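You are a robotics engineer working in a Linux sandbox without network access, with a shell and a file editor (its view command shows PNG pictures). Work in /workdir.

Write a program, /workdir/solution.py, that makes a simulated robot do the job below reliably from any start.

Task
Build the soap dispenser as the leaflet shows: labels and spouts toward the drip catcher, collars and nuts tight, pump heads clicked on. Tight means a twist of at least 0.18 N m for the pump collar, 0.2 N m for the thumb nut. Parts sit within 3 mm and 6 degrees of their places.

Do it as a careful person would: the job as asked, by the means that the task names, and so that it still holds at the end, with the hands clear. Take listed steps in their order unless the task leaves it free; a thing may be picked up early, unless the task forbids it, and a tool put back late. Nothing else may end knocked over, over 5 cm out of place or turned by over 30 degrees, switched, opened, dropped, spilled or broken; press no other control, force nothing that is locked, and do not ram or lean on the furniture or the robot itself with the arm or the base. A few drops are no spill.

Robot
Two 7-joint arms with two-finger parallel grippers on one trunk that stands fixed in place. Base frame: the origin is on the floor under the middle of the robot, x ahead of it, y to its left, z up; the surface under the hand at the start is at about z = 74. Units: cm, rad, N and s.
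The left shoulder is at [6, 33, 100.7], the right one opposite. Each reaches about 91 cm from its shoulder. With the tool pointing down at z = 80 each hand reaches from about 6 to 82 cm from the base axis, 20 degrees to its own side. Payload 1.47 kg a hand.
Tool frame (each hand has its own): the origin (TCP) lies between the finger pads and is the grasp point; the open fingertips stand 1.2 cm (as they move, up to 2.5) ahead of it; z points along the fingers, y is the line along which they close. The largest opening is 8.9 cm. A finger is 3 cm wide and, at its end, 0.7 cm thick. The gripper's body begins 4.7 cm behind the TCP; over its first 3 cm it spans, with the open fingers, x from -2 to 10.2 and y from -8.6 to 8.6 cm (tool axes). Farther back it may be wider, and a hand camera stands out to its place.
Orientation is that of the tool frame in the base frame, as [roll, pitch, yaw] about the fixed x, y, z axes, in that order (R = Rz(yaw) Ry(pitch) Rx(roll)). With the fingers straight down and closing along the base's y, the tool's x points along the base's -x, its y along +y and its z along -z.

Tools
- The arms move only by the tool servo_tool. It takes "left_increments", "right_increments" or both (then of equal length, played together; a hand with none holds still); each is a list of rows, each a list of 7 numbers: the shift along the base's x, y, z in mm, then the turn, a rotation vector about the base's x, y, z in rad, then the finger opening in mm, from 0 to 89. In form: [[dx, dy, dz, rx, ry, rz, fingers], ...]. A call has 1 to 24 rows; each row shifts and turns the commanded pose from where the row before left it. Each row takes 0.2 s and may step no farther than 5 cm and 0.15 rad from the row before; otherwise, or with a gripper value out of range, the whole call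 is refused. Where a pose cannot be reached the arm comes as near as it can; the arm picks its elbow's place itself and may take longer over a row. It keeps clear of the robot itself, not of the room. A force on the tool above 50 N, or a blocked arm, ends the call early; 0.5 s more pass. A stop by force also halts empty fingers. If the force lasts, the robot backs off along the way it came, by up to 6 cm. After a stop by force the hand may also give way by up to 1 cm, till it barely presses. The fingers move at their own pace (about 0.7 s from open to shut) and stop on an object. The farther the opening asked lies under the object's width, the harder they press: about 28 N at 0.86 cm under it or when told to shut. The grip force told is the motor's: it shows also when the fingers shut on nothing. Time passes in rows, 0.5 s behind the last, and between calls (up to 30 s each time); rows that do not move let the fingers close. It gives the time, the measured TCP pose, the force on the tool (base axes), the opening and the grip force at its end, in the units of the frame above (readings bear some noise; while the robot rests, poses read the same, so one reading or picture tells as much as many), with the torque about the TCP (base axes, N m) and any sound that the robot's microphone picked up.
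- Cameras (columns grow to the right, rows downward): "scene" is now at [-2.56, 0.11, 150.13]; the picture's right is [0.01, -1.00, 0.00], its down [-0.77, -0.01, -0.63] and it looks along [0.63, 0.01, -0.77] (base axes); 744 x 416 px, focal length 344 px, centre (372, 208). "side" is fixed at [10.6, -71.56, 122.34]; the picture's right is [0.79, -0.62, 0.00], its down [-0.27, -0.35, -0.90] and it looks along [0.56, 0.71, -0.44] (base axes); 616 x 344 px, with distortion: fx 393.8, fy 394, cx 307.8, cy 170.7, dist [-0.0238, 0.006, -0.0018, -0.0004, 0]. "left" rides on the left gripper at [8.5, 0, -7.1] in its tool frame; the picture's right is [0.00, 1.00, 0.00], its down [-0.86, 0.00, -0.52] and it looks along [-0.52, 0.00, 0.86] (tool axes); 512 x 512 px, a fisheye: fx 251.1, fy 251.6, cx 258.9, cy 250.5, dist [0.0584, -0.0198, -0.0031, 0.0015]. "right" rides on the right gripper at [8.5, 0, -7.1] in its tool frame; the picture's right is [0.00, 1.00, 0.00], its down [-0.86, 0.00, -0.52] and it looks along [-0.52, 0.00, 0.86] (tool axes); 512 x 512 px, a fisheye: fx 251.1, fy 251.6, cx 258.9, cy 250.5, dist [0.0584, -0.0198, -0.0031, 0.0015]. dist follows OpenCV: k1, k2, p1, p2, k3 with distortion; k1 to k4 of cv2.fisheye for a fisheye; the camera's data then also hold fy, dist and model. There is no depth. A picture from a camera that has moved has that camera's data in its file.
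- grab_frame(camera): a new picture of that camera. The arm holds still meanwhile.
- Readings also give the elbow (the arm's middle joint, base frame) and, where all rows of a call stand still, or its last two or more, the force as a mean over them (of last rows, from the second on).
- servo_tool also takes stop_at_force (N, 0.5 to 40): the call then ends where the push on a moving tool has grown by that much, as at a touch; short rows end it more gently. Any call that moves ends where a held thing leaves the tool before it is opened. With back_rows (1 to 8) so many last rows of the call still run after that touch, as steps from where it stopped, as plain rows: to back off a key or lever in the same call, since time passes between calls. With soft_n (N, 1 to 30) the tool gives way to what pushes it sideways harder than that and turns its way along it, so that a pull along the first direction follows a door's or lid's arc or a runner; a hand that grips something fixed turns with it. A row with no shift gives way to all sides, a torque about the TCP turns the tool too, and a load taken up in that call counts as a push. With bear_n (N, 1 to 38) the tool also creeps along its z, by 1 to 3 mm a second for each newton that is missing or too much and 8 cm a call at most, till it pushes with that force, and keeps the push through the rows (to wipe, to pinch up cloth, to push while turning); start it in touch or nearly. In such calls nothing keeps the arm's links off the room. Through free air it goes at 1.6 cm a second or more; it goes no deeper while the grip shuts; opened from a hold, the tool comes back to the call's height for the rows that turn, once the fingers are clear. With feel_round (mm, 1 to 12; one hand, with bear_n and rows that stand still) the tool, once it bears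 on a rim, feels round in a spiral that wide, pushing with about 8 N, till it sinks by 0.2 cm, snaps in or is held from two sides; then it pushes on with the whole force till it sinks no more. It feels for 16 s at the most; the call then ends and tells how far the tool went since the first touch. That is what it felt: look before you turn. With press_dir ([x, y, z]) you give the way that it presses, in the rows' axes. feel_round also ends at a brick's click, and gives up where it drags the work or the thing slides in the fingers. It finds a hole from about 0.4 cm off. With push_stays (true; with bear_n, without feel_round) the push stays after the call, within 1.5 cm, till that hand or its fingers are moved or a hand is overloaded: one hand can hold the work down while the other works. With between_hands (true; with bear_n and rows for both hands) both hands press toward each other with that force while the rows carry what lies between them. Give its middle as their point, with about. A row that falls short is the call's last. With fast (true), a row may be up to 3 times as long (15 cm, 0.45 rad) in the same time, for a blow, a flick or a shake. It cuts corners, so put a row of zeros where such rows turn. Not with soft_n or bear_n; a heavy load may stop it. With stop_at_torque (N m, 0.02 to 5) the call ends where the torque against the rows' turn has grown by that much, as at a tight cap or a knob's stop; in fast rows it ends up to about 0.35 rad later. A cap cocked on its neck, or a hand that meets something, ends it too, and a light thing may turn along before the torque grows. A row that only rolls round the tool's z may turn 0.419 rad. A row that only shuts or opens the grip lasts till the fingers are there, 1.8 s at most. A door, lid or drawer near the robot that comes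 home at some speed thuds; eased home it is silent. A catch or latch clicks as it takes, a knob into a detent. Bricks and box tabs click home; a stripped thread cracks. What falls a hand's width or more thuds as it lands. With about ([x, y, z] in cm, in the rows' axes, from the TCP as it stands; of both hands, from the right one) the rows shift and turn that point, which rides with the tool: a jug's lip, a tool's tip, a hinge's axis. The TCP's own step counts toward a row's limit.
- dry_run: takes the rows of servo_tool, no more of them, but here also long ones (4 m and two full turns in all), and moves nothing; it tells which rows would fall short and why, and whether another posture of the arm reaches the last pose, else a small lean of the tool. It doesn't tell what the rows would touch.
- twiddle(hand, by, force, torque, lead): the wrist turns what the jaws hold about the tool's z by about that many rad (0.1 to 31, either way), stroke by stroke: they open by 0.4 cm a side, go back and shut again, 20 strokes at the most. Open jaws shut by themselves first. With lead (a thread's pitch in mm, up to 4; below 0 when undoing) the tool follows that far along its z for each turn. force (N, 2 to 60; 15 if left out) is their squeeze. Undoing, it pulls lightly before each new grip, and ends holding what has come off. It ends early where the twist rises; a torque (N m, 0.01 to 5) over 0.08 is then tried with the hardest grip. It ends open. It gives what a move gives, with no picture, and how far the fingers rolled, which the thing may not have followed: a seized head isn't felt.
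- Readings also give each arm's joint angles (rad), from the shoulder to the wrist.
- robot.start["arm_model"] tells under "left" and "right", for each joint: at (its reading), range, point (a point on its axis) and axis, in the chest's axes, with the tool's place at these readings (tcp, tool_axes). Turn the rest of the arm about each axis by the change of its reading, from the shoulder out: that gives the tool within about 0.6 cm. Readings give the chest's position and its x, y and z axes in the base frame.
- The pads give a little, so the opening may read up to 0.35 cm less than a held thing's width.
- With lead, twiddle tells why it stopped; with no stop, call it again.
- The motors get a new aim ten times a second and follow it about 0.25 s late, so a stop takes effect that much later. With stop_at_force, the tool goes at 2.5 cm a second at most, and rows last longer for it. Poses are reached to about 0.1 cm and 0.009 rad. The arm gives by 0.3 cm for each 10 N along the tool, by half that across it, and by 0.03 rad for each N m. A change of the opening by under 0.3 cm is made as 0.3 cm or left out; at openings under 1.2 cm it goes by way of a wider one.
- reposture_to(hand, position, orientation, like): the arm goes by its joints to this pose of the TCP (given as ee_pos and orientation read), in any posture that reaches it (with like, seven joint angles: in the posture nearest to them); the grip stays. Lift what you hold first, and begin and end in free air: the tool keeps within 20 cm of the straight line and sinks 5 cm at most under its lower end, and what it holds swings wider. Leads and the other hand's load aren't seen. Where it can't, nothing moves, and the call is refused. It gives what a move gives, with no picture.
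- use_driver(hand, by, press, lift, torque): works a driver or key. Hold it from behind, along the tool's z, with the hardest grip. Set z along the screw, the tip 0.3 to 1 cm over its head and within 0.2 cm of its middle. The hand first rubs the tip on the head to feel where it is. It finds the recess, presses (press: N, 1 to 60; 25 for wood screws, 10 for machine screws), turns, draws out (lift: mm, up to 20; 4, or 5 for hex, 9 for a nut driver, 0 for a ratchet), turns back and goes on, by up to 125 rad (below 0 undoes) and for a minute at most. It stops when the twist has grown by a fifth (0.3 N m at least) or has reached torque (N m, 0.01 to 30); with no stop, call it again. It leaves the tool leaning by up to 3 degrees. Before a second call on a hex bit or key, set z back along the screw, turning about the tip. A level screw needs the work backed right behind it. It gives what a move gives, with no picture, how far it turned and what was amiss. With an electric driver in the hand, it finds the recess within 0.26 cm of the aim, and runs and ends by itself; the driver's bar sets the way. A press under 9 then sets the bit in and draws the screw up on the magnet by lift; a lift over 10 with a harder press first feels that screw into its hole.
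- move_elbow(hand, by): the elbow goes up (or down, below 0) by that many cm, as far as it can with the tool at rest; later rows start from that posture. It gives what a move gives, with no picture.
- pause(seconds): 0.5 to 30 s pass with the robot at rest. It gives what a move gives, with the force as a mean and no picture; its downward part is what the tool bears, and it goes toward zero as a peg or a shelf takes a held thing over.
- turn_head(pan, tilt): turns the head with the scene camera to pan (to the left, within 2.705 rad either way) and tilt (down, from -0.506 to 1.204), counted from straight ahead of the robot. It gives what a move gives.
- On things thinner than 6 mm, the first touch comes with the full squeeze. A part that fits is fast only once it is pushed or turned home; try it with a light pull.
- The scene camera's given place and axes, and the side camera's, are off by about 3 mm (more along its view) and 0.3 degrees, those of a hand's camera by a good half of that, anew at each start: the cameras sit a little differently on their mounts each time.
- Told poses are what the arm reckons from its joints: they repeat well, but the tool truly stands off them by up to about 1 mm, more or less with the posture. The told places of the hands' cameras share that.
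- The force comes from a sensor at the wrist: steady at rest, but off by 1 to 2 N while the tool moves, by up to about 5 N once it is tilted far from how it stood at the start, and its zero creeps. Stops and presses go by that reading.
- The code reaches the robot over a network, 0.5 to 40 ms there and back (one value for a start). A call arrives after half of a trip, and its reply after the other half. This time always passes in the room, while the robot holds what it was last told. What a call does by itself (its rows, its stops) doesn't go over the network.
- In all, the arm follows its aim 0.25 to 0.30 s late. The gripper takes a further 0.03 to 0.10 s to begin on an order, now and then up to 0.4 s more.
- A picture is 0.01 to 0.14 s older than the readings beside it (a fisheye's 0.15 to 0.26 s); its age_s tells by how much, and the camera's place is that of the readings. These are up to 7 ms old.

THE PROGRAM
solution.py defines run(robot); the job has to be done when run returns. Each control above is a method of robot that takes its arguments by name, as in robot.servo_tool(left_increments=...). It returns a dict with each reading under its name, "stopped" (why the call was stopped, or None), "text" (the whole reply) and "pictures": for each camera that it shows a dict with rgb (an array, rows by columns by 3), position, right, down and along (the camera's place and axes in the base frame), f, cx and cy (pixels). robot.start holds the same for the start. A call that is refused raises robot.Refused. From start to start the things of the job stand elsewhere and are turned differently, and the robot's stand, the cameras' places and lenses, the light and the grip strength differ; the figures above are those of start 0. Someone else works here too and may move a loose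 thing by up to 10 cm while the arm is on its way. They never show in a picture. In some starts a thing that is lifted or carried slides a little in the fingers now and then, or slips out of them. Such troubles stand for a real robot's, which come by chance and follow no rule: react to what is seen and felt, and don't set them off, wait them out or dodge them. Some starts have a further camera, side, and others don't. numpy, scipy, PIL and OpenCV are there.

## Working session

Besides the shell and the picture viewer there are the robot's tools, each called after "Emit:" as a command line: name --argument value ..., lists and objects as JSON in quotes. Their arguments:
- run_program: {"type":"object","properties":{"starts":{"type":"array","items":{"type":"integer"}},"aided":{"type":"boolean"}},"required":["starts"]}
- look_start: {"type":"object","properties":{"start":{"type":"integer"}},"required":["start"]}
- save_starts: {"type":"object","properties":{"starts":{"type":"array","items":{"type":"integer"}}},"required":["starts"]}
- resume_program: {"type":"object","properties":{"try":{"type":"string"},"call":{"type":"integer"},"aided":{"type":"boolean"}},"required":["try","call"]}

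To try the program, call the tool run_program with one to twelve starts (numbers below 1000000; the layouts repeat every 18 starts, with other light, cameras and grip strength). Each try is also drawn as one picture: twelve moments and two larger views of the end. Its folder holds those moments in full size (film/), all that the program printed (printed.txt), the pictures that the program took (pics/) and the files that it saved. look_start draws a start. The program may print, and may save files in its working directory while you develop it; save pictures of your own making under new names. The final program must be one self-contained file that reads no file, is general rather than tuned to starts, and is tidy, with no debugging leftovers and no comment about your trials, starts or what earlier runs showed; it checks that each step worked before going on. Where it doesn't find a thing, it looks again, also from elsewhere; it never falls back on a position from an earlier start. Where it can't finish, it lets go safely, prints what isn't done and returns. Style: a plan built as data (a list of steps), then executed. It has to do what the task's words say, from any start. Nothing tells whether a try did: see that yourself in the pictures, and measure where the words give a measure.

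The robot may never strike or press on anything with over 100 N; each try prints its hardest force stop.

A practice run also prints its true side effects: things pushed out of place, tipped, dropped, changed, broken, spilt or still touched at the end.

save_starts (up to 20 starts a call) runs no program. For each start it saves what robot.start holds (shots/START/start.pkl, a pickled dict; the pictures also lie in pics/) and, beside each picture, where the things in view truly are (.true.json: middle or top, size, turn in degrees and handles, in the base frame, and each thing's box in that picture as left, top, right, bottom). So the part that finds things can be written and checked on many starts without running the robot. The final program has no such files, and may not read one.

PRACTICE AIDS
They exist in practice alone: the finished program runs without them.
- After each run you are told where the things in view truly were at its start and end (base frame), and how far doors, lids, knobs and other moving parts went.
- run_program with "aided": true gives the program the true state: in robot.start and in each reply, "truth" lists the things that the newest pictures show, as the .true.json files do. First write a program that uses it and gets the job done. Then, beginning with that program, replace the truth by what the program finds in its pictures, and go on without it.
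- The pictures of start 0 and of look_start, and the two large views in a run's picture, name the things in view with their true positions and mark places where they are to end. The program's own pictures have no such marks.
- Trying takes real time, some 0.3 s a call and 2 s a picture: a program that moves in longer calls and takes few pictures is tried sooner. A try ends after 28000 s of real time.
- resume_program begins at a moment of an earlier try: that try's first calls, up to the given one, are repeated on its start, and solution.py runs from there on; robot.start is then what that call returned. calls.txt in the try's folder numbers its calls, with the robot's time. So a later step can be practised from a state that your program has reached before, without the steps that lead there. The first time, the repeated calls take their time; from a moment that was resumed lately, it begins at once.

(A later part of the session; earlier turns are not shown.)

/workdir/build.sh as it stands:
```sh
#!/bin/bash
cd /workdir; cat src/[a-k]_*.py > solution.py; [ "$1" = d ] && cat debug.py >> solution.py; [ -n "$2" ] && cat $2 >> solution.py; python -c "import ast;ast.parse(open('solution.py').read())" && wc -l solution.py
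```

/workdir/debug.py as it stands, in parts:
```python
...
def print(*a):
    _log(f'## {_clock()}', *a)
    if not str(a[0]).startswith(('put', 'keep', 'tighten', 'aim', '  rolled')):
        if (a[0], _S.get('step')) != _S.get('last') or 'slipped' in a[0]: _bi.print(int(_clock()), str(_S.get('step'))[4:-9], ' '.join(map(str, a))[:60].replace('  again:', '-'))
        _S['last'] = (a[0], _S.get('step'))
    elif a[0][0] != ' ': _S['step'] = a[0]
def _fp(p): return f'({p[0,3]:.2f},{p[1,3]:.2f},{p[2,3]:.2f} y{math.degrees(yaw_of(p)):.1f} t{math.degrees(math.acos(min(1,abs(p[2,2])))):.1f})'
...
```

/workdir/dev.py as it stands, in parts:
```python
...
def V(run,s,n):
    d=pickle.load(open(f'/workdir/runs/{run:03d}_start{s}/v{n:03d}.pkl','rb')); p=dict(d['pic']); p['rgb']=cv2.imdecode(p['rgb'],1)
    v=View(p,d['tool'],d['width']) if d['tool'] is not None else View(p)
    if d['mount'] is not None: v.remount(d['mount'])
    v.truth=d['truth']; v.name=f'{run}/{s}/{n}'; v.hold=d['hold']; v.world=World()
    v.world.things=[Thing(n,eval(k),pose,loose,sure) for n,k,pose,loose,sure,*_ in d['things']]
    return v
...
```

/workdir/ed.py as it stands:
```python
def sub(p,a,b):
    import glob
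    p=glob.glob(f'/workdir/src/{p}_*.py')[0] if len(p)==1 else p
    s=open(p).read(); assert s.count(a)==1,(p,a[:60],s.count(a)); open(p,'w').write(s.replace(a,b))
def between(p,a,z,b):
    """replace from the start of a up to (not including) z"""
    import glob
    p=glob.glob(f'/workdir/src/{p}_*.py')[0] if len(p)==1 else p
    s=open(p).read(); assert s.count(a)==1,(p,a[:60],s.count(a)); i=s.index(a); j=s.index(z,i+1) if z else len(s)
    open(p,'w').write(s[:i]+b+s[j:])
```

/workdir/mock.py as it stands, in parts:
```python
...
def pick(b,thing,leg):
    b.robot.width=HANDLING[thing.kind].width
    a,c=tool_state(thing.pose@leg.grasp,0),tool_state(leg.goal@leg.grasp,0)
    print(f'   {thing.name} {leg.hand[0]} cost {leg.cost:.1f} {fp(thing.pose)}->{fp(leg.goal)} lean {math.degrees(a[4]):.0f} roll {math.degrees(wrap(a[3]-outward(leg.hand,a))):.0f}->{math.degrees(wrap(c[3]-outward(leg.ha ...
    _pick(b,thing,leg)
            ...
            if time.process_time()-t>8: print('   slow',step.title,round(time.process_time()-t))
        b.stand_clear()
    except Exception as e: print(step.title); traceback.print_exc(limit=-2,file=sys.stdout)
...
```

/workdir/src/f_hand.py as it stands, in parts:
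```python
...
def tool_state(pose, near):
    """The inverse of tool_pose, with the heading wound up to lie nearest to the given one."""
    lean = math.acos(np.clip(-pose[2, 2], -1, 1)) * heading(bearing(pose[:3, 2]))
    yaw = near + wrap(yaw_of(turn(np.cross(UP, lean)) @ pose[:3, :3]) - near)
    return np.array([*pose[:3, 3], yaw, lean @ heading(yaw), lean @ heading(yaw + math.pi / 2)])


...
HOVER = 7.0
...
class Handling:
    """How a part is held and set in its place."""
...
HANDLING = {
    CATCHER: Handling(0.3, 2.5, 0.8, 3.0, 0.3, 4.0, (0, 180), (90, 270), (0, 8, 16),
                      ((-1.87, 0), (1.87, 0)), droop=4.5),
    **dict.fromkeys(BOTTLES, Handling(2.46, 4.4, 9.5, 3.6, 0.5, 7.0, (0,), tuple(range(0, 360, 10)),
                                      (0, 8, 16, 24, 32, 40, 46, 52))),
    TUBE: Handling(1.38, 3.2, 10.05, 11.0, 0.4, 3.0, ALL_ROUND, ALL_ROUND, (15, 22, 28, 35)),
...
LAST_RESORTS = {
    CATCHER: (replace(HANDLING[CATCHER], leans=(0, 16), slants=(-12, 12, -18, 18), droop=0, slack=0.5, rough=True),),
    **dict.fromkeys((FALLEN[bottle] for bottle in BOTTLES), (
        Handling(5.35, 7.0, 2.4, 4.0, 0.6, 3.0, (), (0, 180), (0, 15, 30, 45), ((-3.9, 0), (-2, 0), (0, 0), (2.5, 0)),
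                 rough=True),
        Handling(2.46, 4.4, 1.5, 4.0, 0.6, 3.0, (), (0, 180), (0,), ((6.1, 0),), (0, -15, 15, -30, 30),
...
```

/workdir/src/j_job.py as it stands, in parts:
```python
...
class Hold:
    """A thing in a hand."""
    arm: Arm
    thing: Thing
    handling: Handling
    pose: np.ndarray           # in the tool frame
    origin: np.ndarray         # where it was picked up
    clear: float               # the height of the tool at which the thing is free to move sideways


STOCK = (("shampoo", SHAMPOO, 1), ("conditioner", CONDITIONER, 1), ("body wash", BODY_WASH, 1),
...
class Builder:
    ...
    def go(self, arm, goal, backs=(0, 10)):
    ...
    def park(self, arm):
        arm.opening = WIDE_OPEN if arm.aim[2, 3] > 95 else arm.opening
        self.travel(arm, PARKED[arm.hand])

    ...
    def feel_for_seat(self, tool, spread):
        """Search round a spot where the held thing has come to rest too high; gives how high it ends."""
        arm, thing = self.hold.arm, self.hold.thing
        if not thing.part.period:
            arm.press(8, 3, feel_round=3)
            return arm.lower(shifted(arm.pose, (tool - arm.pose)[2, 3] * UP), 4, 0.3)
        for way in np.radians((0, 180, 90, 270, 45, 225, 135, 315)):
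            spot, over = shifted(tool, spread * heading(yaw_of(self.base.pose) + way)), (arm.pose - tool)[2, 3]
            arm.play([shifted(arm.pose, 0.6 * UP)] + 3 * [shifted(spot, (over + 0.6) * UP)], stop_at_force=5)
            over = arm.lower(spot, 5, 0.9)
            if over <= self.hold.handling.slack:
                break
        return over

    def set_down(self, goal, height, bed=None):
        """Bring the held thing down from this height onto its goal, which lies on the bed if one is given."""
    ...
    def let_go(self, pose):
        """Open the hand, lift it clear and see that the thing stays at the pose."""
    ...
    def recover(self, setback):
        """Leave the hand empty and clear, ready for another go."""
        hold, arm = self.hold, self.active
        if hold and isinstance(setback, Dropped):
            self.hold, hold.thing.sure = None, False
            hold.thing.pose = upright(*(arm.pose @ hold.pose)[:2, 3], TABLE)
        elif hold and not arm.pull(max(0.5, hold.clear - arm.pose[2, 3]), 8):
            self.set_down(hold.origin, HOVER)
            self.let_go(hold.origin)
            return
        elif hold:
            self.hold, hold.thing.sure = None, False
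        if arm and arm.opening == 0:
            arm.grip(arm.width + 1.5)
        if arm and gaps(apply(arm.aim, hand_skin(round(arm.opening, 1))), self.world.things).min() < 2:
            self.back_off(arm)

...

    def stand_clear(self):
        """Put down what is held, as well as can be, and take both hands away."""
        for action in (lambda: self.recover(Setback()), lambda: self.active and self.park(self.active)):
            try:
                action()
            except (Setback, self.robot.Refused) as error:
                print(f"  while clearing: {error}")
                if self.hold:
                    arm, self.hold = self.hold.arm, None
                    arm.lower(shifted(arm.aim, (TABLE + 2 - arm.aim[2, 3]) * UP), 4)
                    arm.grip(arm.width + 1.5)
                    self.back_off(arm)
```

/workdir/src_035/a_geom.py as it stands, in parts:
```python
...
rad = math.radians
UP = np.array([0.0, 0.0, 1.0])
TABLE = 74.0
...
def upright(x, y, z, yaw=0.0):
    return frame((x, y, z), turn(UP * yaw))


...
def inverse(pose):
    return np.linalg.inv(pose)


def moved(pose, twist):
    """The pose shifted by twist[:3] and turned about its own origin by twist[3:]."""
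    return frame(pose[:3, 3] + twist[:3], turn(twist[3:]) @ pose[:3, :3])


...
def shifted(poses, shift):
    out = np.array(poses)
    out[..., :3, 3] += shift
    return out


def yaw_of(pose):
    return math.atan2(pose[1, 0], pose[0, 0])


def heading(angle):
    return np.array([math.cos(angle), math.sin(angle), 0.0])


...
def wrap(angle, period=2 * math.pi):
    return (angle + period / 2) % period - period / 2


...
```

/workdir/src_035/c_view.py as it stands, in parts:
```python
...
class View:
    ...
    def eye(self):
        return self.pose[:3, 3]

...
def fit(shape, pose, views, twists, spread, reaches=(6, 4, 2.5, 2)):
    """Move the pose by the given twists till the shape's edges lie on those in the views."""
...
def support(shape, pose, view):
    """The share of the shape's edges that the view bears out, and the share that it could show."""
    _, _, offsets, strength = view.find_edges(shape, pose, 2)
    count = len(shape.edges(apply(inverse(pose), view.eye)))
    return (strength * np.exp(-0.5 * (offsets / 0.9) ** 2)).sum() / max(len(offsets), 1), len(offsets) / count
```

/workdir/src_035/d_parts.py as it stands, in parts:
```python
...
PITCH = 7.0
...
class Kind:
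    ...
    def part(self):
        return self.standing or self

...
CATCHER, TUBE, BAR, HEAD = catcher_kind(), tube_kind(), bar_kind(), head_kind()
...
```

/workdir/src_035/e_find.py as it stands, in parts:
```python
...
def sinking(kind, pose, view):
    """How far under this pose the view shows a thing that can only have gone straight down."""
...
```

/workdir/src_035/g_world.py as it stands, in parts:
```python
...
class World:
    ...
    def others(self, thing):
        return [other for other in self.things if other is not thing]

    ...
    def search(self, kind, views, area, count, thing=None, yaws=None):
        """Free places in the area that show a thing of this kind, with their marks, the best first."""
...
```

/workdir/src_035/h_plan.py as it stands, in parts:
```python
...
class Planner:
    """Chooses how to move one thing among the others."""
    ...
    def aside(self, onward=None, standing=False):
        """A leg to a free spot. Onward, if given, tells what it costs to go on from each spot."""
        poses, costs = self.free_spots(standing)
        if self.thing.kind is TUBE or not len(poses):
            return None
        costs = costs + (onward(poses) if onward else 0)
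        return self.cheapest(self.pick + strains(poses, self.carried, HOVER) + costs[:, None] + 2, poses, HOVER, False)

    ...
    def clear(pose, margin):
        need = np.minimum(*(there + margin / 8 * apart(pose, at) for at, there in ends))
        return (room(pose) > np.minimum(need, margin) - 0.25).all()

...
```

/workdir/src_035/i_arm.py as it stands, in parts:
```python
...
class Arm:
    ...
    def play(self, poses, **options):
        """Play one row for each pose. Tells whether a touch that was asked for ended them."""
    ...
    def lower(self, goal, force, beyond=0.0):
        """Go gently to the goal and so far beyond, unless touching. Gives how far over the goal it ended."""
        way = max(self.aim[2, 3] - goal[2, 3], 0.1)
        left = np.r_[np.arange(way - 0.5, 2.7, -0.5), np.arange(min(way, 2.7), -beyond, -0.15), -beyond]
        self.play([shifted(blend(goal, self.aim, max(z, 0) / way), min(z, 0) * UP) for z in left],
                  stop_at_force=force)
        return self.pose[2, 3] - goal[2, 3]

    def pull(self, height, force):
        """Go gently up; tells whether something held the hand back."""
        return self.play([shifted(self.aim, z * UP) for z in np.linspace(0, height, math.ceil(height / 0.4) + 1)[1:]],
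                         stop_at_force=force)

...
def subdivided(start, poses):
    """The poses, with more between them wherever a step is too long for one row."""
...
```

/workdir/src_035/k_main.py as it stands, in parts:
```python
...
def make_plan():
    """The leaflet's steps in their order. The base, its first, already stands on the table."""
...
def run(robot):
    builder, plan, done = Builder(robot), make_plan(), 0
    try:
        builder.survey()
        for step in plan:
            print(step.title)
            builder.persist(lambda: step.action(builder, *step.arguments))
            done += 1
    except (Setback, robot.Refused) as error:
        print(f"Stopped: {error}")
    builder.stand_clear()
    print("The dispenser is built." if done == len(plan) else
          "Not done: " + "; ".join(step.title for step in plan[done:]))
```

```bash
cd /workdir; sed -n '/^def V(/,/^def /p' dev.py; sed -n '/^def fit(/,/^def jolts/p' src/c_view.py; cat src/g_world.py | sed -n '1,135p'
```

```text
def V(run,s,n):
    d=pickle.load(open(f'/workdir/runs/{run:03d}_start{s}/v{n:03d}.pkl','rb')); p=dict(d['pic']); p['rgb']=cv2.imdecode(p['rgb'],1)
    v=View(p,d['tool'],d['width']) if d['tool'] is not None else View(p)
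    if d['mount'] is not None: v.remount(d['mount'])
    v.truth=d['truth']; v.name=f'{run}/{s}/{n}'; v.hold=d['hold']; v.world=World()
    v.world.things=[Thing(n,eval(k),pose,loose,sure) for n,k,pose,loose,sure,*_ in d['things']]
    return v
def named(v,name,near=None):
def fit(shape, pose, views, twists, spread, reaches=(6, 4, 2.5, 2)):
    """Move the pose by the given twists till the shape's edges lie on those in the views."""
    state, spread = np.zeros(len(twists)), np.array(spread, float)
    for reach in reaches:
        now = moved(pose, state @ twists)
        found = [view.find_edges(shape, now, reach) for view in views]
        slopes = np.vstack([view.drift(*f[:2], twists, now[:3, 3]) for view, f in zip(views, found)])
        offsets, strength = (np.concatenate([f[i] for f in found]) for i in (2, 3))
        state += robust_step(slopes, offsets, strength, reach, state, spread)
    return moved(pose, state @ twists)


def support(shape, pose, view):
    """The share of the shape's edges that the view bears out, and the share that it could show."""
    _, _, offsets, strength = view.find_edges(shape, pose, 2)
    count = len(shape.edges(apply(inverse(pose), view.eye)))
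    return (strength * np.exp(-0.5 * (offsets / 0.9) ** 2)).sum() / max(len(offsets), 1), len(offsets) / count


# ---------------------------------------------------------------- what stands where

SEEN = 0.55                # the share of its edges that must show for a thing to count as found
STILL_THERE = 0.38         # and for one that was found before
LEDGES = (0.5, 2.0, 3.5, 10.4, 11.5)       # heights over the table at which a dropped part may come to rest


@dataclass(eq=False)
class Thing:
    name: str
    kind: Kind
    pose: np.ndarray
    loose: bool = True         # still waiting to be built in
    sure: bool = True          # its place is borne out by the last picture that should show it
    faced: bool = False        # a bottle whose label is known to lie on its -x side
    screwed: float = 0.0       # how far it has been turned on its thread
    tried: list = field(default_factory=list)      # the legs begun from where it is now

    @property
    def part(self):
        return self.kind.part

    @property
    def radius(self):
        return self.kind.shape.radius

    @property
    def heaped(self):
        """Whether it rests on other things rather than on the table, in the tray or in the rack."""
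        return self.pose[2, 2] < 0.9999 or self.pose[2, 3] > TABLE + RACK_FLOOR + 0.1

    def settle(self, pose):
        """Take note that it has been set down at this pose, which may stand a bottle up or let a ring topple."""
        if pose[2, 2] < 0.5:
            self.kind, pose, self.sure = self.part, pose @ self.kind.attitude, self.part not in RINGS
        self.pose = pose


def gaps(points, things):
    """How near the points come to the table and to each solid of the things, up to 3 cm."""
    out = [min(3.0, points[:, 2].min() - TABLE)]
    for thing in things:
        shape, (x, y, z) = thing.kind.shape, thing.pose[:3, 3]
        near = points[points[:, 2] < z + shape.height + 3]
        near = near[np.hypot(near[:, 0] - x, near[:, 1] - y) < shape.radius + 3]
        if len(near):
            near = (near - (x, y, z)) @ thing.pose[:3, :3]
            out += [min(3.0, solid.distance(near, 0.2)) for solid in shape.solids]
        else:
            out += [3.0] * len(shape.solids)
    return np.array(out)


class World:
    def __init__(self):
        self.things = []

    def others(self, thing):
        return [other for other in self.things if other is not thing]

    def of(self, kind):
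        return [thing for thing in self.things if thing.part is kind]

    def screened(self, view, kind, pose, thing=None):
        """The view of a thing at this pose, blind where the other things stand before it."""
        line = np.linspace(pose[:2, 3], view.eye[:2], 12)
        return view.past([(other.pose, other.kind.shape.solids) for other in self.others(thing)
                          if other.sure and other.kind not in (LEAFLET, TRAY) and np.linalg.norm(
                              line - other.pose[:2, 3], axis=1).min() < other.radius + kind.shape.radius])

    def taken(self, kind, pose, thing=None, hollow=()):
        """Whether a thing at this pose would stand inside another one that isn't of a hollow kind."""
        core = apply(pose, kind.shape.skin * (0.7, 0.7, 0.6) + 0.3 * kind.shape.height * UP)
        others = [other for other in self.others(thing)
                  if other.sure and other.kind not in hollow and (kind, other.kind) != (TUBE, RACK)]
        return gaps(core, others)[1:].min(initial=1) < -0.3

    def clearance(self, kind, pose, thing):
        """How near a thing at this pose is to the others, its own holder aside; below 0 if it cuts into one."""
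        level = pose[2, 2] > 0.98 and pose[2, 3] < TABLE + RACK_FLOOR + 0.2
        holder = RACK if kind is TUBE else TRAY if kind.part in SMALL and level else None
        others = [other for other in self.others(thing) if other.sure and other.kind is not holder]
        return gaps(apply(pose, kind.shape.skin), others)[1:].min(initial=3)

    def floor(self, point):
        """The height of what a thing stands on at this point."""
        for tray in self.of(TRAY):
            if tray.kind.shape.solids[0].gap(apply(inverse(tray.pose), point)) < 0:
                return TABLE + TRAY_FLOOR
        return TABLE

    def best_views(self, views, kind, pose, thing):
        worth = [view.worth(apply(pose, kind.face)).mean() for view in views]
        return [self.screened(views[i], kind, pose, thing)
                for i in np.argsort(worth)[::-1][:3] if worth[i] > 0.3 * max(worth)]

    def search(self, kind, views, area, count, thing=None, yaws=None):
        """Free places in the area that show a thing of this kind, with their marks, the best first."""
        z = TABLE + (RACK_FLOOR if kind is TUBE else TRAY_FLOOR if kind.part in SMALL else 0)
        found = []
        for pose in suspects(kind, views, area, z, count, yaws):
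            if kind is not TUBE and kind in HANDLING:
                pose[2, 3] = self.floor(pose[:3, 3])
            best = self.best_views(views, kind, pose, thing)
            tries = [examine(kind, pose, view) for view in best]
            marks = [mark * min(1.0, share / 0.5) * colouring(kind, fitted, view)
                     for view, (mark, share, fitted) in zip(best, tries)]
            if tries and not self.taken(kind, tries[np.argmax(marks)][2], thing):
                found.append(((max(marks) + np.mean(marks)) / 2, tries[np.argmax(marks)][2]))
        return sorted((entry for entry in found if entry[0] > SEEN), key=lambda entry: -entry[0])

    def search_ring(self, kind, views, area, thing):
        """Like search, for a ring that may lie any way up: that only shows when all views are fitted at once."""
        guesses = [(*pose[:2, 3], yaw_of(pose)) for pose in suspects(kind, views, area, TABLE + TRAY_FLOOR, 5)]
        guesses += [(*thing.pose[:2, 3], yaw) for yaw in np.arange(0, kind.period or 0.1, rad(30))]
        found, bonus = [], 1.2 if kind.standing else 1         # a tipped ring has many faint edges
        for x, y, yaw in guesses:
            pose = upright(x, y, self.floor(np.array([x, y, TABLE])), yaw)
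            if best := self.best_views(views, kind, pose, thing):
                spread = (0.7, 0.7, 0.3)[:len(kind.twists)]
                pose = fit(kind.shape, pose, best, kind.twists, spread, (8, 6, 4, 2.5, 2))
                found += [] if self.taken(kind, pose, thing) else [(bonus * weigh(kind, pose, best), pose)]
        return sorted(found, key=lambda entry: -entry[0])[:3]

    def fit_on_heap(self, kind, pose, views, thing):
        """Fit a thing that rests on or against others, level or not; gives its mark, its kind and its pose."""
        views = self.best_views(views, kind, pose, thing)
        if not views:
            return 0, kind, pose
        pose = fit(kind.shape, pose, views, np.eye(6), [1.5] * 3 + [0.3] * 3, (12, 9, 6, 4, 3, 2, 2))
        heights, floor = apply(pose, kind.shape.skin)[:, 2], self.floor(pose[:3, 3])
        if (pose[2, 2] < 0.6 or heights.min() < TABLE - 0.9 or not -2.2 < self.clearance(kind, pose, thing) < 0.9
                or kind.part not in BOTTLES and self.taken(kind, pose, thing, (BASE, CATCHER, RACK, TRAY))):
```

```bash
cd /workdir; cat > yaweval.py <<'E'
from dev import *
import re
out=[]
for d in sorted(glob.glob('runs/03[25]_start*')):
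    run,s=map(int,re.findall(r'\d+',d)); vn=None; prev=None
    for l in open(d+'/log.txt'):
        m=re.search(r'look v(\d+)',l)
        if m: vn=int(m.group(1))
        m=re.match(r'   held (shampoo|conditioner|body wash)',l)
        if m and 'TRUE' in l:
            ty,tt=map(float,re.search(r'y([-\d.]+) t([-\d.]+)$',l.strip()).groups())
            v=V(run,s,vn); th=[t for t in v.world.things if t.name==m.group(1)][0]
            if th.kind not in BOTTLES: continue
            pose=v.tool@v.hold[1]; pose=shifted(pose,-max(0,sinking(th.kind,pose,v))*UP)
            if abs(wrap(yaw_of(pose)))>0.1: continue
            tw=np.eye(6)[[0,1,2,5]]
            tries=[fit(th.kind.shape,moved(pose,a*tw[3]),[v],tw,(0.1,0.1,0.1,0.05),(4,3,2)) for a in np.radians((-8,-4,0,4,8))]
            best=max(tries,key=lambda p:support(th.kind.shape,p,v)[0])
            e=lambda p:math.degrees(wrap(yaw_of(p)-rad(ty)))
            out.append((e(pose),e(best),support(th.kind.shape,pose,v)[0],support(th.kind.shape,best,v)[0],tt,v.name,m.group(1)))
for o in sorted(out,key=lambda o:-max(abs(o[0]),abs(o[1])))[:22]: print('%.1f %.1f  %.2f %.2f t%.0f %s %s'%o)
a=np.array([o[:2] for o in out]); print(len(a),np.sqrt((a**2).mean(0)),np.median(abs(a),0))
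E
python yaweval.py 2>&1 | tail -25
```

```text
-4.9 -0.4  0.27 0.59 t1 35/118/32 conditioner
-4.2 -1.6  0.29 0.67 t0 35/118/31 conditioner
-4.0 1.2  0.32 0.53 t2 35/116/25 shampoo
-4.0 2.9  0.43 0.55 t2 35/116/26 shampoo
-4.0 -0.5  0.40 0.76 t0 35/116/24 shampoo
0.3 -2.6  0.50 0.68 t0 35/112/32 conditioner
0.0 2.0  0.38 0.53 t0 35/123/32 conditioner
-2.0 -0.3  0.48 0.69 t0 35/119/35 conditioner
0.8 2.0  0.42 0.59 t1 32/108/29 conditioner
-1.0 -1.9  0.66 0.71 t0 35/115/30 conditioner
0.7 1.6  0.53 0.62 t0 32/108/28 conditioner
0.0 -1.5  0.50 0.68 t1 32/102/39 body wash
-1.2 -1.4  0.55 0.67 t0 32/102/33 conditioner
-1.0 -1.4  0.60 0.74 t0 35/115/31 conditioner
-0.1 1.2  0.59 0.74 t0 35/115/24 shampoo
0.0 -1.1  0.71 0.74 t0 32/12/39 body wash
1.1 0.9  0.71 0.76 t0 32/103/28 conditioner
0.8 1.0  0.64 0.67 t0 32/107/38 body wash
1.0 0.6  0.79 0.80 t0 32/106/24 shampoo
1.0 -0.0  0.70 0.80 t0 35/121/34 body wash
0.0 -1.0  0.68 0.76 t0 32/109/22 shampoo
1.0 0.6  0.60 0.81 t0 35/113/38 body wash
81 [1.148 0.813] [0.16  0.418]
```

```bash
cd /workdir; sed -n '1,84p' src/a_geom.py | grep -n "^def \|^[A-Z]" ; sed -n '135,229p' src/g_world.py
```

```text
14:UP = np.array([0.0, 0.0, 1.0])
15:TABLE = 74.0
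16:BENCH = (22.0, 102.0, -72.0, 72.0)
21:def turn(vector):
25:def turn_between(new, old):
29:def frame(position, rotation):
35:def upright(x, y, z, yaw=0.0):
39:def apply(pose, points):
43:def inverse(pose):
47:def moved(pose, twist):
52:def jolts(twists, centre):
60:def shifted(poses, shift):
66:def yaw_of(pose):
70:def heading(angle):
74:def bearing(vector):
78:def wrap(angle, period=2 * math.pi):
82:def apart(a, b):
                or kind.part not in BOTTLES and self.taken(kind, pose, thing, (BASE, CATCHER, RACK, TRAY))):
            return 0, kind, pose
        mark = weigh(kind, pose, views) + (0.05 if kind.part in RINGS else 0.1)
        if np.abs(heights - floor - kind.shape.skin[:, 2]).max() < 0.35:
            pose = upright(*pose[:2, 3], floor, yaw_of(pose))
        return mark, kind, pose

    def discover(self, name, kind, count, views, area=BENCH, yaws=None):
        """Add things of this kind till there are so many; tells whether there are."""
        if len(self.of(kind)) < count:
            for _, pose in self.search(kind, views, area, count + 5, yaws=yaws):
                if len(self.of(kind)) < count and not self.taken(kind, pose):
                    self.things.append(Thing(name, kind, pose, loose=kind in HANDLING))
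        return len(self.of(kind)) == count

    def check(self, thing, view, swing=0.1):
        """Examine the thing where it is thought to be; if it shows poorly there, also turned a little."""
        view = self.screened(view, thing.kind, thing.pose, thing)
        tries = [examine(thing.kind, thing.pose, view, swing)]
        if tries[0][0] < 0.7 and thing.kind.period and swing >= 0.1:
            others = (examine(thing.kind, thing.pose @ upright(0, 0, 0, yaw), view) for yaw in (-0.3, -0.15, 0.15, 0.3))
            tries += [other for other in others if other[0] > max(SEEN, tries[0][0] + 0.05)]
        return max(tries, key=lambda entry: entry[0])

    def pin(self, thing, view, swing=0.1):
        """Refit the thing near where it is thought to be; tells whether the view shows it there."""
        mark, _, pose = self.check(thing, view, swing)
        thing.sure = mark > STILL_THERE
        if thing.sure:
            thing.pose = pose
        return thing.sure

    def shift_of(self, thing, view):
        """The small move that takes a thing from where it is thought to be to where the view shows it."""
        kind, view = thing.kind, self.screened(view, thing.kind, thing.pose, thing)
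        spread = (0.15, 0.15, 0.004)[:len(kind.twists)]
        return fit(kind.shape, thing.pose, [view], kind.twists, spread) @ inverse(thing.pose)

    def missing(self, thing, view):
        """Whether the view should show the thing well and doesn't."""
        mark, share, _ = self.check(thing, view)
        return share > 0.7 and mark < 0.33

    def refind(self, thing, views, area):
        """Search the area for the thing: upright or fallen over, on the table or on top of others.

        Tells whether it is there for sure. If it isn't, its pose may still change to the best guess.
        """
        kinds = list(filter(None, (thing.part, FALLEN.get(thing.part), FLIPPED.get(thing.part))))
        search, plain = (self.search_ring, SEEN) if thing.part in RINGS else (partial(self.search, count=6), 0.75)
        level = [(mark, kind, pose) for kind in kinds for mark, pose in search(kind, views, area, thing=thing)]
        found = [(mark, kind, pose) for mark, kind, pose in level if self.clearance(kind, pose, thing) > 0.6]
        if len(views) > 1 and not any(mark > plain for mark, *_ in found):
            guesses = [(thing.kind, thing.pose), *(entry[1:] for entry in level)]
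            if len(views) <= 3 and thing.part in BOTTLES:
                guesses += tumbled(thing.part, views, area)
            elif len(views) <= 3:
                guesses += [(kind, pose) for kind in kinds for ledge in LEDGES
                            for pose in suspects(kind, views, area, TABLE + ledge, 3)]
            found += [self.fit_on_heap(kind, pose, views, thing) for kind, pose in guesses]
        mark, kind, pose = max(found, key=lambda entry: entry[0], default=(0, None, None))
        if mark > STILL_THERE:
            tried = thing.tried if kind is thing.kind and apart(pose, thing.pose) < 0.5 else []
            thing.kind, thing.pose, thing.faced, thing.tried = kind, pose, False, tried
        thing.sure = mark > SEEN
        return thing.sure

    def watch(self, view, besides):
        """Notice loose things that the view should show well and that have been moved."""
        for thing in self.others(besides):
            if thing.loose and view.worth(apply(thing.pose, thing.kind.face)).min() > 0.5 and self.missing(thing, view):
                self.refind(thing, [view], around(thing.pose, 12))

    def sides_in_sight(self, thing, eye):
        """How well each side of a bottle, a quarter turn apart from -x on, is seen from the eye."""
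        normals = np.array([-heading(yaw_of(thing.pose) + side * math.pi / 2) for side in range(4)])
        spots = thing.pose[:3, 3] + 4 * UP + 2.7 * normals
        seen = np.interp(((eye - spots) * normals).sum(1) / np.linalg.norm(eye - spots, axis=1), (0.22, 0.4), (0, 1))
        for other in self.others(thing):
            back = inverse(other.pose)
            seen *= ~hidden(apply(back, spots), apply(back, eye), other.kind.shape.solids)
        return seen

    def read_label(self, thing, views):
        """Turn a bottle's frame to its label, if the views tell on which side that is."""
        votes = np.zeros(4)
        for view in views:
            view = self.screened(view, thing.kind, thing.pose, thing)
            mark, _, pose = examine(thing.kind, thing.pose, view, 0.03)
            votes += label_votes(thing.kind, pose if mark > STILL_THERE else thing.pose, view)
        second, first = np.sort(np.clip(votes, -1.5, 3))[-2:]
        if first - second > 0.8 and (first > 0.6 or (first > -0.2 and second < -0.7)):
            thing.pose = thing.pose @ upright(0, 0, 0, votes.argmax() * math.pi / 2)
            thing.faced = True
        return thing.faced
```

```bash
cd /workdir; cat > e1.py <<'E'
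from ed import *
between('j','''        for way in np.radians((0, 180, 90, 270, 45, 225, 135, 315)):''','''            over = arm.lower(spot, 5, 0.9)''','''        nudges = [upright(0, 0, 0, side * spread / thing.radius) for side in (1, -1)]
        nudges += [upright(*spread * heading(way)) for way in np.radians((0, 180, 90, 270, 45, 225, 135, 315))]
        for nudge in nudges:
            spot, over = tool @ hold.pose @ nudge @ inverse(hold.pose), (arm.pose - tool)[2, 3]
            hop = [shifted(arm.pose, 0.6 * UP)] + 3 * [shifted(spot, (over + 0.6) * UP)]
            arm.play(subdivided(arm.aim, hop), stop_at_force=5)
''')
E
cat ed.py; python e1.py; sed -n '/def feel_for_seat/,/def set_down/p' src/j_job.py
```

```text
def sub(p,a,b):
    import glob
    p=glob.glob(f'/workdir/src/{p}_*.py')[0] if len(p)==1 else p
    s=open(p).read(); assert s.count(a)==1,(p,a[:60],s.count(a)); open(p,'w').write(s.replace(a,b))
def between(p,a,z,b):
    """replace from the start of a up to (not including) z"""
    import glob
    p=glob.glob(f'/workdir/src/{p}_*.py')[0] if len(p)==1 else p
    s=open(p).read(); assert s.count(a)==1,(p,a[:60],s.count(a)); i=s.index(a); j=s.index(z,i+1) if z else len(s)
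    open(p,'w').write(s[:i]+b+s[j:])
    def feel_for_seat(self, tool, spread):
        """Search round a spot where the held thing has come to rest too high; gives how high it ends."""
        arm, thing = self.hold.arm, self.hold.thing
        if not thing.part.period:
            arm.press(8, 3, feel_round=3)
            return arm.lower(shifted(arm.pose, (tool - arm.pose)[2, 3] * UP), 4, 0.3)
        nudges = [upright(0, 0, 0, side * spread / thing.radius) for side in (1, -1)]
        nudges += [upright(*spread * heading(way)) for way in np.radians((0, 180, 90, 270, 45, 225, 135, 315))]
        for nudge in nudges:
            spot, over = tool @ hold.pose @ nudge @ inverse(hold.pose), (arm.pose - tool)[2, 3]
            hop = [shifted(arm.pose, 0.6 * UP)] + 3 * [shifted(spot, (over + 0.6) * UP)]
            arm.play(subdivided(arm.aim, hop), stop_at_force=5)
            over = arm.lower(spot, 5, 0.9)
            if over <= self.hold.handling.slack:
                break
        return over

    def set_down(self, goal, height, bed=None):
```

```bash
cd /workdir; cat > e1.py <<'E'
from ed import *
sub('j','''        arm, thing = self.hold.arm, self.hold.thing
        if not thing.part.period:''','''        hold, arm, thing = self.hold, self.hold.arm, self.hold.thing
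        if not thing.part.period:''')
sub('j','''            if over <= self.hold.handling.slack:''','''            if over <= hold.handling.slack:''')
sub('j','''    clear: float               # the height of the tool at which the thing is free to move sideways
''','''    clear: float               # the height of the tool at which the thing is free to move sideways
    returns: int = 0           # how often putting it back has been tried
''')
between('j','''        """Leave the hand empty and clear, ready for another go."""''','''        if arm and arm.opening == 0:''','''        """Leave the hand empty and clear. What it holds goes back, or else down onto whatever is below."""
        hold, arm = self.hold, self.active
        dropped = isinstance(setback, Dropped)
        if hold and not dropped and hold.returns < 2 and not arm.pull(max(0.5, hold.clear - arm.pose[2, 3]), 8):
            hold.returns += 1
            self.set_down(hold.origin, HOVER)
            self.let_go(hold.origin)
            return
        if hold:
            self.hold, hold.thing.sure = None, False
            hold.thing.pose = upright(*(arm.pose @ hold.pose)[:2, 3], TABLE)
            if not dropped:
                arm.lower(shifted(arm.aim, (TABLE + 2 - arm.aim[2, 3]) * UP), 4)
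''')
between('j','''    def stand_clear(self):''',None,'''    def stand_clear(self, setback):
        """Put down what is held, as well as can be, and take the hand away."""
        for _ in range(5):
            try:
                self.recover(setback)
                if self.active:
                    self.park(self.active)
                return
            except (Setback, self.robot.Refused) as error:
                print(f"  while clearing: {error}")
                setback = error
''')
sub('k','''    builder, plan, done = Builder(robot), make_plan(), 0''','''    builder, plan, done, setback = Builder(robot), make_plan(), 0, None''')
sub('k','''        print(f"Stopped: {error}")
    builder.stand_clear()''','''        print(f"Stopped: {error}")
        setback = error
    builder.stand_clear(setback)''')
sub('mock.py','b.stand_clear()','b.stand_clear(None)')
E
python e1.py; python mock.py 0 1 7 12 16 17 2>&1 | tail -40 | cut -c1-150
```

```text
== start 0
   rows 1953 calls 204 cpu 4
== start 1
   rows 1869 calls 200 cpu 5
== start 7
   rows 1944 calls 203 cpu 4
== start 12
   conditioner l cost 3.1 (75,29 y-152)->(55,28 y-90) lean 8 roll -49->16 ASIDE
   rows 2029 calls 211 cpu 7
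== start 16
   J7 -2.8857436280216286
   lock bar l cost 5.3 (78,22 y-5)->(60,33 y90) lean -0 roll -86->0 ASIDE
   rows 2008 calls 213 cpu 6
== start 17
   rows 1946 calls 202 cpu 4
```

```bash
cd /workdir; time timeout 570 python rmock.py 0 288 2>&1 | tail -20 | cut -c1-200
```

```text
288 of 288
real	3m35.092s
user	6m59.734s
sys	0m2.803s
```

```bash
cd /workdir; time timeout 570 python rmock.py 288 720 2>&1 | tail -20 | cut -c1-200; ./build.sh d; cp -r src src_036
```

```text
466 False 0 asides 16 again 0 reach 28s FAILED put the lock bar in place Setback('no hand gets at the lock bar')
646 False 0 asides 16 again 0 reach 29s FAILED put the lock bar in place Setback('no hand gets at the lock bar')
662 True 1 asides 1 again 0 reach 5s    conditioner l cost 5.4 (89,37 y174)->(60,28 y30) lean 40 roll 1->-135 ASIDE
664 False 0 asides 16 again 0 reach 29s FAILED put the lock bar in place Setback('no hand gets at the lock bar')
429 of 432
2261 solution.py
real	6m28.790s
user	12m43.330s
sys	0m4.295s
```

```bash
cd /workdir; python rmock.py v 466 646 664 2>&1 | grep -v again | cut -c1-330
```

```text
466 base(65,5 y0) leaf(86,7 y-0) tray(54,-31 y180) sham(48,34 y-1) cond(68,49 y-37) body(63,29 y-173) lock(79,9 y-5) drip(41,10 y29) rack(76,-27 y-165)
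   J7 -2.8857436280216286
FAILED put the lock bar in place Setback('no hand gets at the lock bar')
 29.399887643
646 base(65,5 y0) leaf(86,7 y-0) tray(54,-31 y180) sham(34,8 y-49) cond(49,-6 y-26) body(67,45 y-32) lock(81,50 y10) drip(31,30 y-30) rack(76,-27 y-165)
   J7 -2.8857436280216286
FAILED put the lock bar in place Setback('no hand gets at the lock bar')
 29.394464956
664 base(65,5 y0) leaf(86,7 y-0) tray(54,-31 y180) sham(74,44 y-8) cond(44,8 y8) body(32,15 y-59) lock(81,25 y-8) drip(56,50 y-77) rack(76,-27 y-165)
   J7 -2.8857436280216286
FAILED put the lock bar in place Setback('no hand gets at the lock bar')
 26.729776028000003
```

```bash
cd /workdir; cat > e1.py <<'E'
from ed import *
sub('f','''droop=0, slack=0.5, rough=True),),
''','''droop=0, slack=0.5, rough=True),),
    BAR: (replace(HANDLING[BAR], turns=(), leans=(0, 8), points=tuple((0, y) for y in (-10, -7.5, 7.5, 10))),),
''')
E
python e1.py; python rmock.py v 466 646 664 2>&1 | grep -v again | cut -c1-230; ./build.sh d
```

```text
466 base(65,5 y0) leaf(86,7 y-0) tray(54,-31 y180) sham(48,34 y-1) cond(68,49 y-37) body(63,29 y-173) lock(79,9 y-5) drip(41,10 y29) rack(76,-27 y-165)
   J7 -2.8857436280216286
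FAILED put the lock bar in place Setback('no hand gets at the lock bar')
 41.688985642
646 base(65,5 y0) leaf(86,7 y-0) tray(54,-31 y180) sham(34,8 y-49) cond(49,-6 y-26) body(67,45 y-32) lock(81,50 y10) drip(31,30 y-30) rack(76,-27 y-165)
   J7 -2.8857436280216286
FAILED put the lock bar in place Setback('no hand gets at the lock bar')
 41.358066732999994
664 base(65,5 y0) leaf(86,7 y-0) tray(54,-31 y180) sham(74,44 y-8) cond(44,8 y8) body(32,15 y-59) lock(81,25 y-8) drip(56,50 y-77) rack(76,-27 y-165)
   J7 -2.8857436280216286
FAILED put the lock bar in place Setback('no hand gets at the lock bar')
 41.34839461
2262 solution.py
```

```bash
cd /workdir; cat > e1.py <<'E'
from ed import *
sub('f','''    BAR: (replace(HANDLING[BAR], turns=(), leans=(0, 8), points=tuple((0, y) for y in (-10, -7.5, 7.5, 10))),),
''','''    BAR: (Handling(4.0, 6.3, 0.15, 4.0, 0.6, 3.0, (), (0, 180), (22, 30, 38), ((0, -PITCH / 2), (0, PITCH / 2)),
                   (0, -4, 4), rough=True),),      # a finger in each of two holes
''')
E
python e1.py; python rmock.py v 466 646 664 2>&1 | grep -v again | cut -c1-230; grep -n -A14 "^def fingertip" src/*.py | cut -d- -f3- | cut -c1-130; cat drop6.py
```

```text
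466 base(65,5 y0) leaf(86,7 y-0) tray(54,-31 y180) sham(48,34 y-1) cond(68,49 y-37) body(63,29 y-173) lock(79,9 y-5) drip(41,10 y29) rack(76,-27 y-165)
   J7 -2.8857436280216286
   lock bar l cost 4.7 (79,9 y-5)->(60,53 y30) lean 22 roll 11->6 ASIDE
   lock bar l cost 4.8 (79,9 y-5)->(60,53 y30) lean 22 roll 16->13 ASIDE
   lock bar l cost 5.7 (79,9 y-5)->(60,53 y30) lean 22 roll 11->6 ASIDE
   lock bar l cost 5.8 (79,9 y-5)->(60,53 y30) lean 22 roll 16->13 ASIDE
   lock bar l cost 6.7 (79,9 y-5)->(60,53 y30) lean 22 roll 11->6 ASIDE
   lock bar l cost 6.8 (79,9 y-5)->(60,53 y30) lean 22 roll 16->13 ASIDE
   lock bar l cost 7.7 (79,9 y-5)->(60,53 y30) lean 22 roll 11->6 ASIDE
   lock bar l cost 7.8 (79,9 y-5)->(60,53 y30) lean 22 roll 16->13 ASIDE
   lock bar l cost 8.7 (79,9 y-5)->(60,53 y30) lean 22 roll 11->6 ASIDE
   lock bar l cost 8.8 (79,9 y-5)->(60,53 y30) lean 22 roll 16->13 ASIDE
   lock bar l cost 9.7 (79,9 y-5)->(60,53 y30) lean 22 roll 11->6 ASIDE
   lock bar l cost 9.8 (79,9 y-5)->(60,53 y30) lean 22 roll 16->13 ASIDE
   lock bar l cost 10.7 (79,9 y-5)->(60,53 y30) lean 22 roll 11->6 ASIDE
   lock bar l cost 10.8 (79,9 y-5)->(60,53 y30) lean 22 roll 16->13 ASIDE
   lock bar l cost 11.7 (79,9 y-5)->(60,53 y30) lean 22 roll 11->6 ASIDE
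   lock bar l cost 11.8 (79,9 y-5)->(60,53 y30) lean 22 roll 16->13 ASIDE
FAILED put the lock bar in place Setback("the fingers didn't shut on it")
 44.109574800000004
646 base(65,5 y0) leaf(86,7 y-0) tray(54,-31 y180) sham(34,8 y-49) cond(49,-6 y-26) body(67,45 y-32) lock(81,50 y10) drip(31,30 y-30) rack(76,-27 y-165)
   J7 -2.8857436280216286
   lock bar l cost 4.1 (81,50 y10)->(60,53 y30) lean 22 roll -5->6 ASIDE
   lock bar l cost 4.2 (81,50 y10)->(60,53 y30) lean 22 roll 0->13 ASIDE
   lock bar l cost 5.1 (81,50 y10)->(60,53 y30) lean 22 roll -5->6 ASIDE
   lock bar l cost 5.2 (81,50 y10)->(60,53 y30) lean 22 roll 0->13 ASIDE
   lock bar l cost 6.1 (81,50 y10)->(60,53 y30) lean 22 roll -5->6 ASIDE
   lock bar l cost 6.2 (81,50 y10)->(60,53 y30) lean 22 roll 0->13 ASIDE
   lock bar l cost 7.1 (81,50 y10)->(60,53 y30) lean 22 roll -5->6 ASIDE
   lock bar l cost 7.2 (81,50 y10)->(60,53 y30) lean 22 roll 0->13 ASIDE
   lock bar l cost 8.1 (81,50 y10)->(60,53 y30) lean 22 roll -5->6 ASIDE
   lock bar l cost 8.2 (81,50 y10)->(60,53 y30) lean 22 roll 0->13 ASIDE
   lock bar l cost 9.1 (81,50 y10)->(60,53 y30) lean 22 roll -5->6 ASIDE
   lock bar l cost 9.2 (81,50 y10)->(60,53 y30) lean 22 roll 0->13 ASIDE
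   lock bar l cost 10.1 (81,50 y10)->(60,53 y30) lean 22 roll -5->6 ASIDE
   lock bar l cost 10.2 (81,50 y10)->(60,53 y30) lean 22 roll 0->13 ASIDE
   lock bar l cost 11.1 (81,50 y10)->(60,53 y30) lean 22 roll -5->6 ASIDE
   lock bar l cost 11.2 (81,50 y10)->(60,53 y30) lean 22 roll 0->13 ASIDE
FAILED put the lock bar in place Setback("the fingers didn't shut on it")
 42.650993116
664 base(65,5 y0) leaf(86,7 y-0) tray(54,-31 y180) sham(74,44 y-8) cond(44,8 y8) body(32,15 y-59) lock(81,25 y-8) drip(56,50 y-77) rack(76,-27 y-165)
   J7 -2.8857436280216286
   lock bar l cost 4.4 (81,25 y-8)->(60,53 y30) lean 22 roll -4->6 ASIDE
   lock bar l cost 4.4 (81,25 y-8)->(60,53 y30) lean 22 roll 1->13 ASIDE
   lock bar l cost 5.4 (81,25 y-8)->(60,53 y30) lean 22 roll -4->6 ASIDE
   lock bar l cost 5.4 (81,25 y-8)->(60,53 y30) lean 22 roll 1->13 ASIDE
   lock bar l cost 6.4 (81,25 y-8)->(60,53 y30) lean 22 roll -4->6 ASIDE
   lock bar l cost 6.4 (81,25 y-8)->(60,53 y30) lean 22 roll 1->13 ASIDE
   lock bar l cost 7.4 (81,25 y-8)->(60,53 y30) lean 22 roll -4->6 ASIDE
   lock bar l cost 7.4 (81,25 y-8)->(60,53 y30) lean 22 roll 1->13 ASIDE
   lock bar l cost 8.4 (81,25 y-8)->(60,53 y30) lean 22 roll -4->6 ASIDE
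   lock bar l cost 8.4 (81,25 y-8)->(60,53 y30) lean 22 roll 1->13 ASIDE
   lock bar l cost 9.4 (81,25 y-8)->(60,53 y30) lean 22 roll -4->6 ASIDE
   lock bar l cost 9.4 (81,25 y-8)->(60,53 y30) lean 22 roll 1->13 ASIDE
   lock bar l cost 10.4 (81,25 y-8)->(60,53 y30) lean 22 roll -4->6 ASIDE
   lock bar l cost 10.4 (81,25 y-8)->(60,53 y30) lean 22 roll 1->13 ASIDE
   lock bar l cost 11.4 (81,25 y-8)->(60,53 y30) lean 22 roll -4->6 ASIDE
   lock bar l cost 11.4 (81,25 y-8)->(60,53 y30) lean 22 roll 1->13 ASIDE
FAILED put the lock bar in place Setback("the fingers didn't shut on it")
 41.66507008400001
src/c_view.py:5:def fingertip(opening):
    """How far the fingertips stand ahead of the TCP."""
    return math.sqrt(5.5 ** 2 - (opening / 2 - 0.9) ** 2) - 3.0


def finger_boxes(opening):
    """Boxes (low and high corner, tool frame) round the pad, the finger and the links on the +y side."""
    y, z = opening / 2, fingertip(opening)
    return [((-1.45, y, z - 3.6), (1.45, y + 0.7, z)),
            ((-1.0, y, z - 4.6), (1.0, y + 1.35, z - 1.5)),
            ((-1.2, y + 0.4, z - 6.0), (1.2, y + 2.2, z - 3.8)),
            ((-1.2, y + 1.0, z - 7.5), (1.2, y + 3.8, z - 5.1)),
            ((-1.2, y + 3.0, z - 9.5), (1.2, min(y + 5.2, 8.7), -3.8 - 0.035 * opening ** 2))]


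_pick0 = Builder.pick; _TIPS = [0]
def _tipped_pick(b, thing, leg):
    _pick0(b, thing, leg)
    if thing.kind is BAR and leg.last and _TIPS[0] < 1:
        _TIPS[0] += 1; h = b.hold; rng = np.random.default_rng(int(abs(h.arm.aim[0, 3]) * 1000))
        a = rad(rng.choice([3, 5, 8, 11, 14])) * (-1 if rng.random() < 0.75 else 1); pivot = np.array([0, 0, fingertip(5) - 0.4]); R = turn((0, -a, 0))
        h.pose = frame(pivot - R @ pivot, R) @ h.pose; _bi.print('tip', round(math.degrees(a)), 'lever', h.pose[0, 3].round(1))
Builder.pick = _tipped_pick
_mp0 = make_plan
def make_plan(): return [s for s in _mp0() if s.arguments[0].kind is BAR and s.action is Builder.put]
```

```bash
cd /workdir; sed -i 's/b.robot.width=HANDLING\[thing.kind\].width/b.robot.width=leg.handling.width/' mock.py; python rmock.py v 466 646 664 2>&1 | cut -c1-130 | grep -v base
cat > drop7.py <<'E'


_nm0 = Builder.next_move; _LR = [0]
def _nm(b, parts, goal):
    if parts[0].kind is BAR and _LR[0] < 2:
        _LR[0] += 1; t = parts[0]; leg = Planner(t, b.world.others(t), handling=LAST_RESORTS[BAR][0]).aside()
        _bi.print('resort', _fp(t.pose), leg and (leg.hand, round(leg.cost, 1), _fp(leg.goal), np.degrees(tool_state(leg.grasp, 0)[3:]).round()))
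        if leg: return t, leg
    return _nm0(b, parts, goal)
Builder.next_move = _nm
_mp0 = make_plan
def make_plan(): return [s for s in _mp0() if s.arguments[0].kind is BAR and s.action is Builder.put]
E
./build.sh d drop7.py
```

```text
   J7 -2.8857436280216286
   lock bar l cost 4.7 (79,9 y-5)->(60,53 y30) lean 22 roll 11->6 ASIDE
 5.5824893520000005
   J7 -2.8857436280216286
   lock bar l cost 4.1 (81,50 y10)->(60,53 y30) lean 22 roll -5->6 ASIDE
 5.4656431880000005
   J7 -2.8857436280216286
   lock bar l cost 4.4 (81,25 y-8)->(60,53 y30) lean 22 roll -4->6 ASIDE
 5.604877288999999
2275 solution.py
```

Emit:
run_program --starts '[16,1]' --aided true

```text
start 16: the program ran to its end; ended at 203 s after 80 calls; force stops 0; side effects: none; picture: runs/036_start16/film.png
truly, at the start (base frame, cm): shampoo bottle middle [74.1, 43.5, 79.5], turned -98.0 degrees; pump tube middle [74.5, -21.8, 81.3], turned 105.0 degrees; conditioner bottle middle [44.4, 7.7, 79.5], turned -82.0 degrees; pump tube middle [75.9, -27.1, 81.3], turned 105.0 degrees; body wash bottle middle [37.2, 17.5, 79.5], turned -130.0 degrees; pump tube middle [77.4, -32.4, 81.3], turned 105.0 degrees; lock bar middle [78.3, 21.9, 74.4], turned -95.0 degrees; drip catcher middle [56.3, 50.1, 74.8], turned -167.0 degrees; pump collar middle [60.6, -21.6, 75.2], turned 89.0 degrees; pump head middle [51.6, -21.5, 75.4], turned -91.0 degrees; pump collar middle [60.5, -28.0, 75.2], turned 89.0 degrees; pump head middle [51.5, -27.9, 75.4], turned -91.0 degrees; pump collar middle [60.5, -34.4, 75.2], turned 89.0 degrees; pump head middle [51.5, -34.3, 75.4], turned -91.0 degrees; thumb nut middle [59.4, -40.1, 75.1], turned 89.0 degrees; thumb nut middle [51.4, -40.0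, 75.1], turned 89.0 degrees
truly, at the end (base frame, cm): shampoo bottle middle [74.1, 43.5, 79.5], turned -98.0 degrees; pump tube middle [74.5, -21.8, 81.3], turned 105.0 degrees; conditioner bottle middle [44.4, 7.7, 79.5], turned -82.0 degrees; pump tube middle [75.9, -27.1, 81.3], turned 105.0 degrees; body wash bottle middle [37.2, 17.5, 79.5], turned -130.0 degrees; pump tube middle [77.4, -32.4, 81.3], turned 105.0 degrees; lock bar middle [64.9, 5.0, 85.0], turned 90.0 degrees; drip catcher middle [56.3, 50.1, 74.8], turned -167.0 degrees; pump collar middle [60.6, -21.6, 75.2], turned 89.0 degrees; pump head middle [51.6, -21.5, 75.4], turned -91.0 degrees; pump collar middle [60.5, -28.0, 75.2], turned 89.0 degrees; pump head middle [51.5, -27.9, 75.4], turned -91.0 degrees; pump collar middle [60.5, -34.4, 75.2], turned 89.0 degrees; pump head middle [51.5, -34.3, 75.4], turned -91.0 degrees; thumb nut middle [59.4, -40.1, 75.1], turned 89.0 degrees; thumb nut middle [51.4, -40.0, 75.1], turned 89.0 degrees
resort (78.09,21.97,74.00 y175.2 t0.0) ('left', np.float64(4.7), '(50.00,33.00,74.00 y90.0 t0.0)', array([-180.,   22.,   -0.]))
resort (49.99,32.99,74.00 y89.8 t0.0) ('left', np.float64(5.1), '(50.00,33.00,74.00 y90.0 t0.0)', array([-180.,   22.,   -0.]))
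203 the lock bar The dispenser is built.
cpu 28

start 1: the program ran to its end; ended at 208 s after 81 calls; force stops 0; side effects: none; picture: runs/036_start1/film.png
truly, at the start (base frame, cm): shampoo bottle middle [68.9, 18.2, 79.5], turned -87.0 degrees; pump tube middle [73.4, -34.0, 81.3], turned 82.0 degrees; conditioner bottle middle [47.1, 16.5, 79.5], turned 42.0 degrees; pump tube middle [72.6, -39.5, 81.3], turned 82.0 degrees; body wash bottle middle [63.9, 31.6, 79.5], turned -16.0 degrees; pump tube middle [71.9, -44.9, 81.3], turned 82.0 degrees; lock bar middle [77.2, -2.7, 74.4], turned -104.0 degrees; drip catcher middle [34.8, -3.7, 74.8], turned 124.0 degrees; pump collar middle [57.4, -37.8, 75.2], turned 64.0 degrees; pump head middle [49.3, -33.9, 75.4], turned -116.0 degrees; pump collar middle [54.6, -43.5, 75.2], turned 64.0 degrees; pump head middle [46.5, -39.6, 75.4], turned -116.0 degrees; pump collar middle [51.9, -49.3, 75.2], turned 64.0 degrees; pump head middle [43.7, -45.4, 75.4], turned -116.0 degrees; thumb nut middle [48.5, -54.0, 75.1], turned 64.0 degrees; thumb nut middle [41.3, -50.5, 75.1], turned 64.0 degrees
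truly, at the end (base frame, cm): shampoo bottle middle [68.9, 18.2, 79.5], turned -87.0 degrees; pump tube middle [73.4, -34.0, 81.3], turned 82.0 degrees; conditioner bottle middle [47.1, 16.5, 79.5], turned 42.0 degrees; pump tube middle [72.6, -39.5, 81.3], turned 82.0 degrees; body wash bottle middle [63.9, 31.6, 79.5], turned -16.0 degrees; pump tube middle [71.9, -44.9, 81.3], turned 82.0 degrees; lock bar middle [64.9, -10.0, 85.0], turned 90.0 degrees; drip catcher middle [34.8, -3.7, 74.8], turned 124.0 degrees; pump collar middle [57.4, -37.8, 75.2], turned 64.0 degrees; pump head middle [49.3, -33.9, 75.4], turned -116.0 degrees; pump collar middle [54.6, -43.5, 75.2], turned 64.0 degrees; pump head middle [46.5, -39.6, 75.4], turned -116.0 degrees; pump collar middle [51.9, -49.3, 75.2], turned 64.0 degrees; pump head middle [43.7, -45.4, 75.4], turned -116.0 degrees; thumb nut middle [48.5, -54.0, 75.1], turned 64.0 degrees; thumb nut middle [41.3, -50.5, 75.1], turned 64.0 degrees
resort (77.25,-2.63,74.00 y166.1 t0.0) ('left', np.float64(5.0), '(60.00,48.00,74.00 y120.0 t0.0)', array([-180.,   22.,   -0.]))
resort (60.03,47.99,74.00 y120.0 t0.0) ('left', np.float64(4.7), '(60.00,48.00,74.00 y120.0 t0.0)', array([-180.,   22.,   -0.]))
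207 the lock bar The dispenser is built.
cpu 27
```

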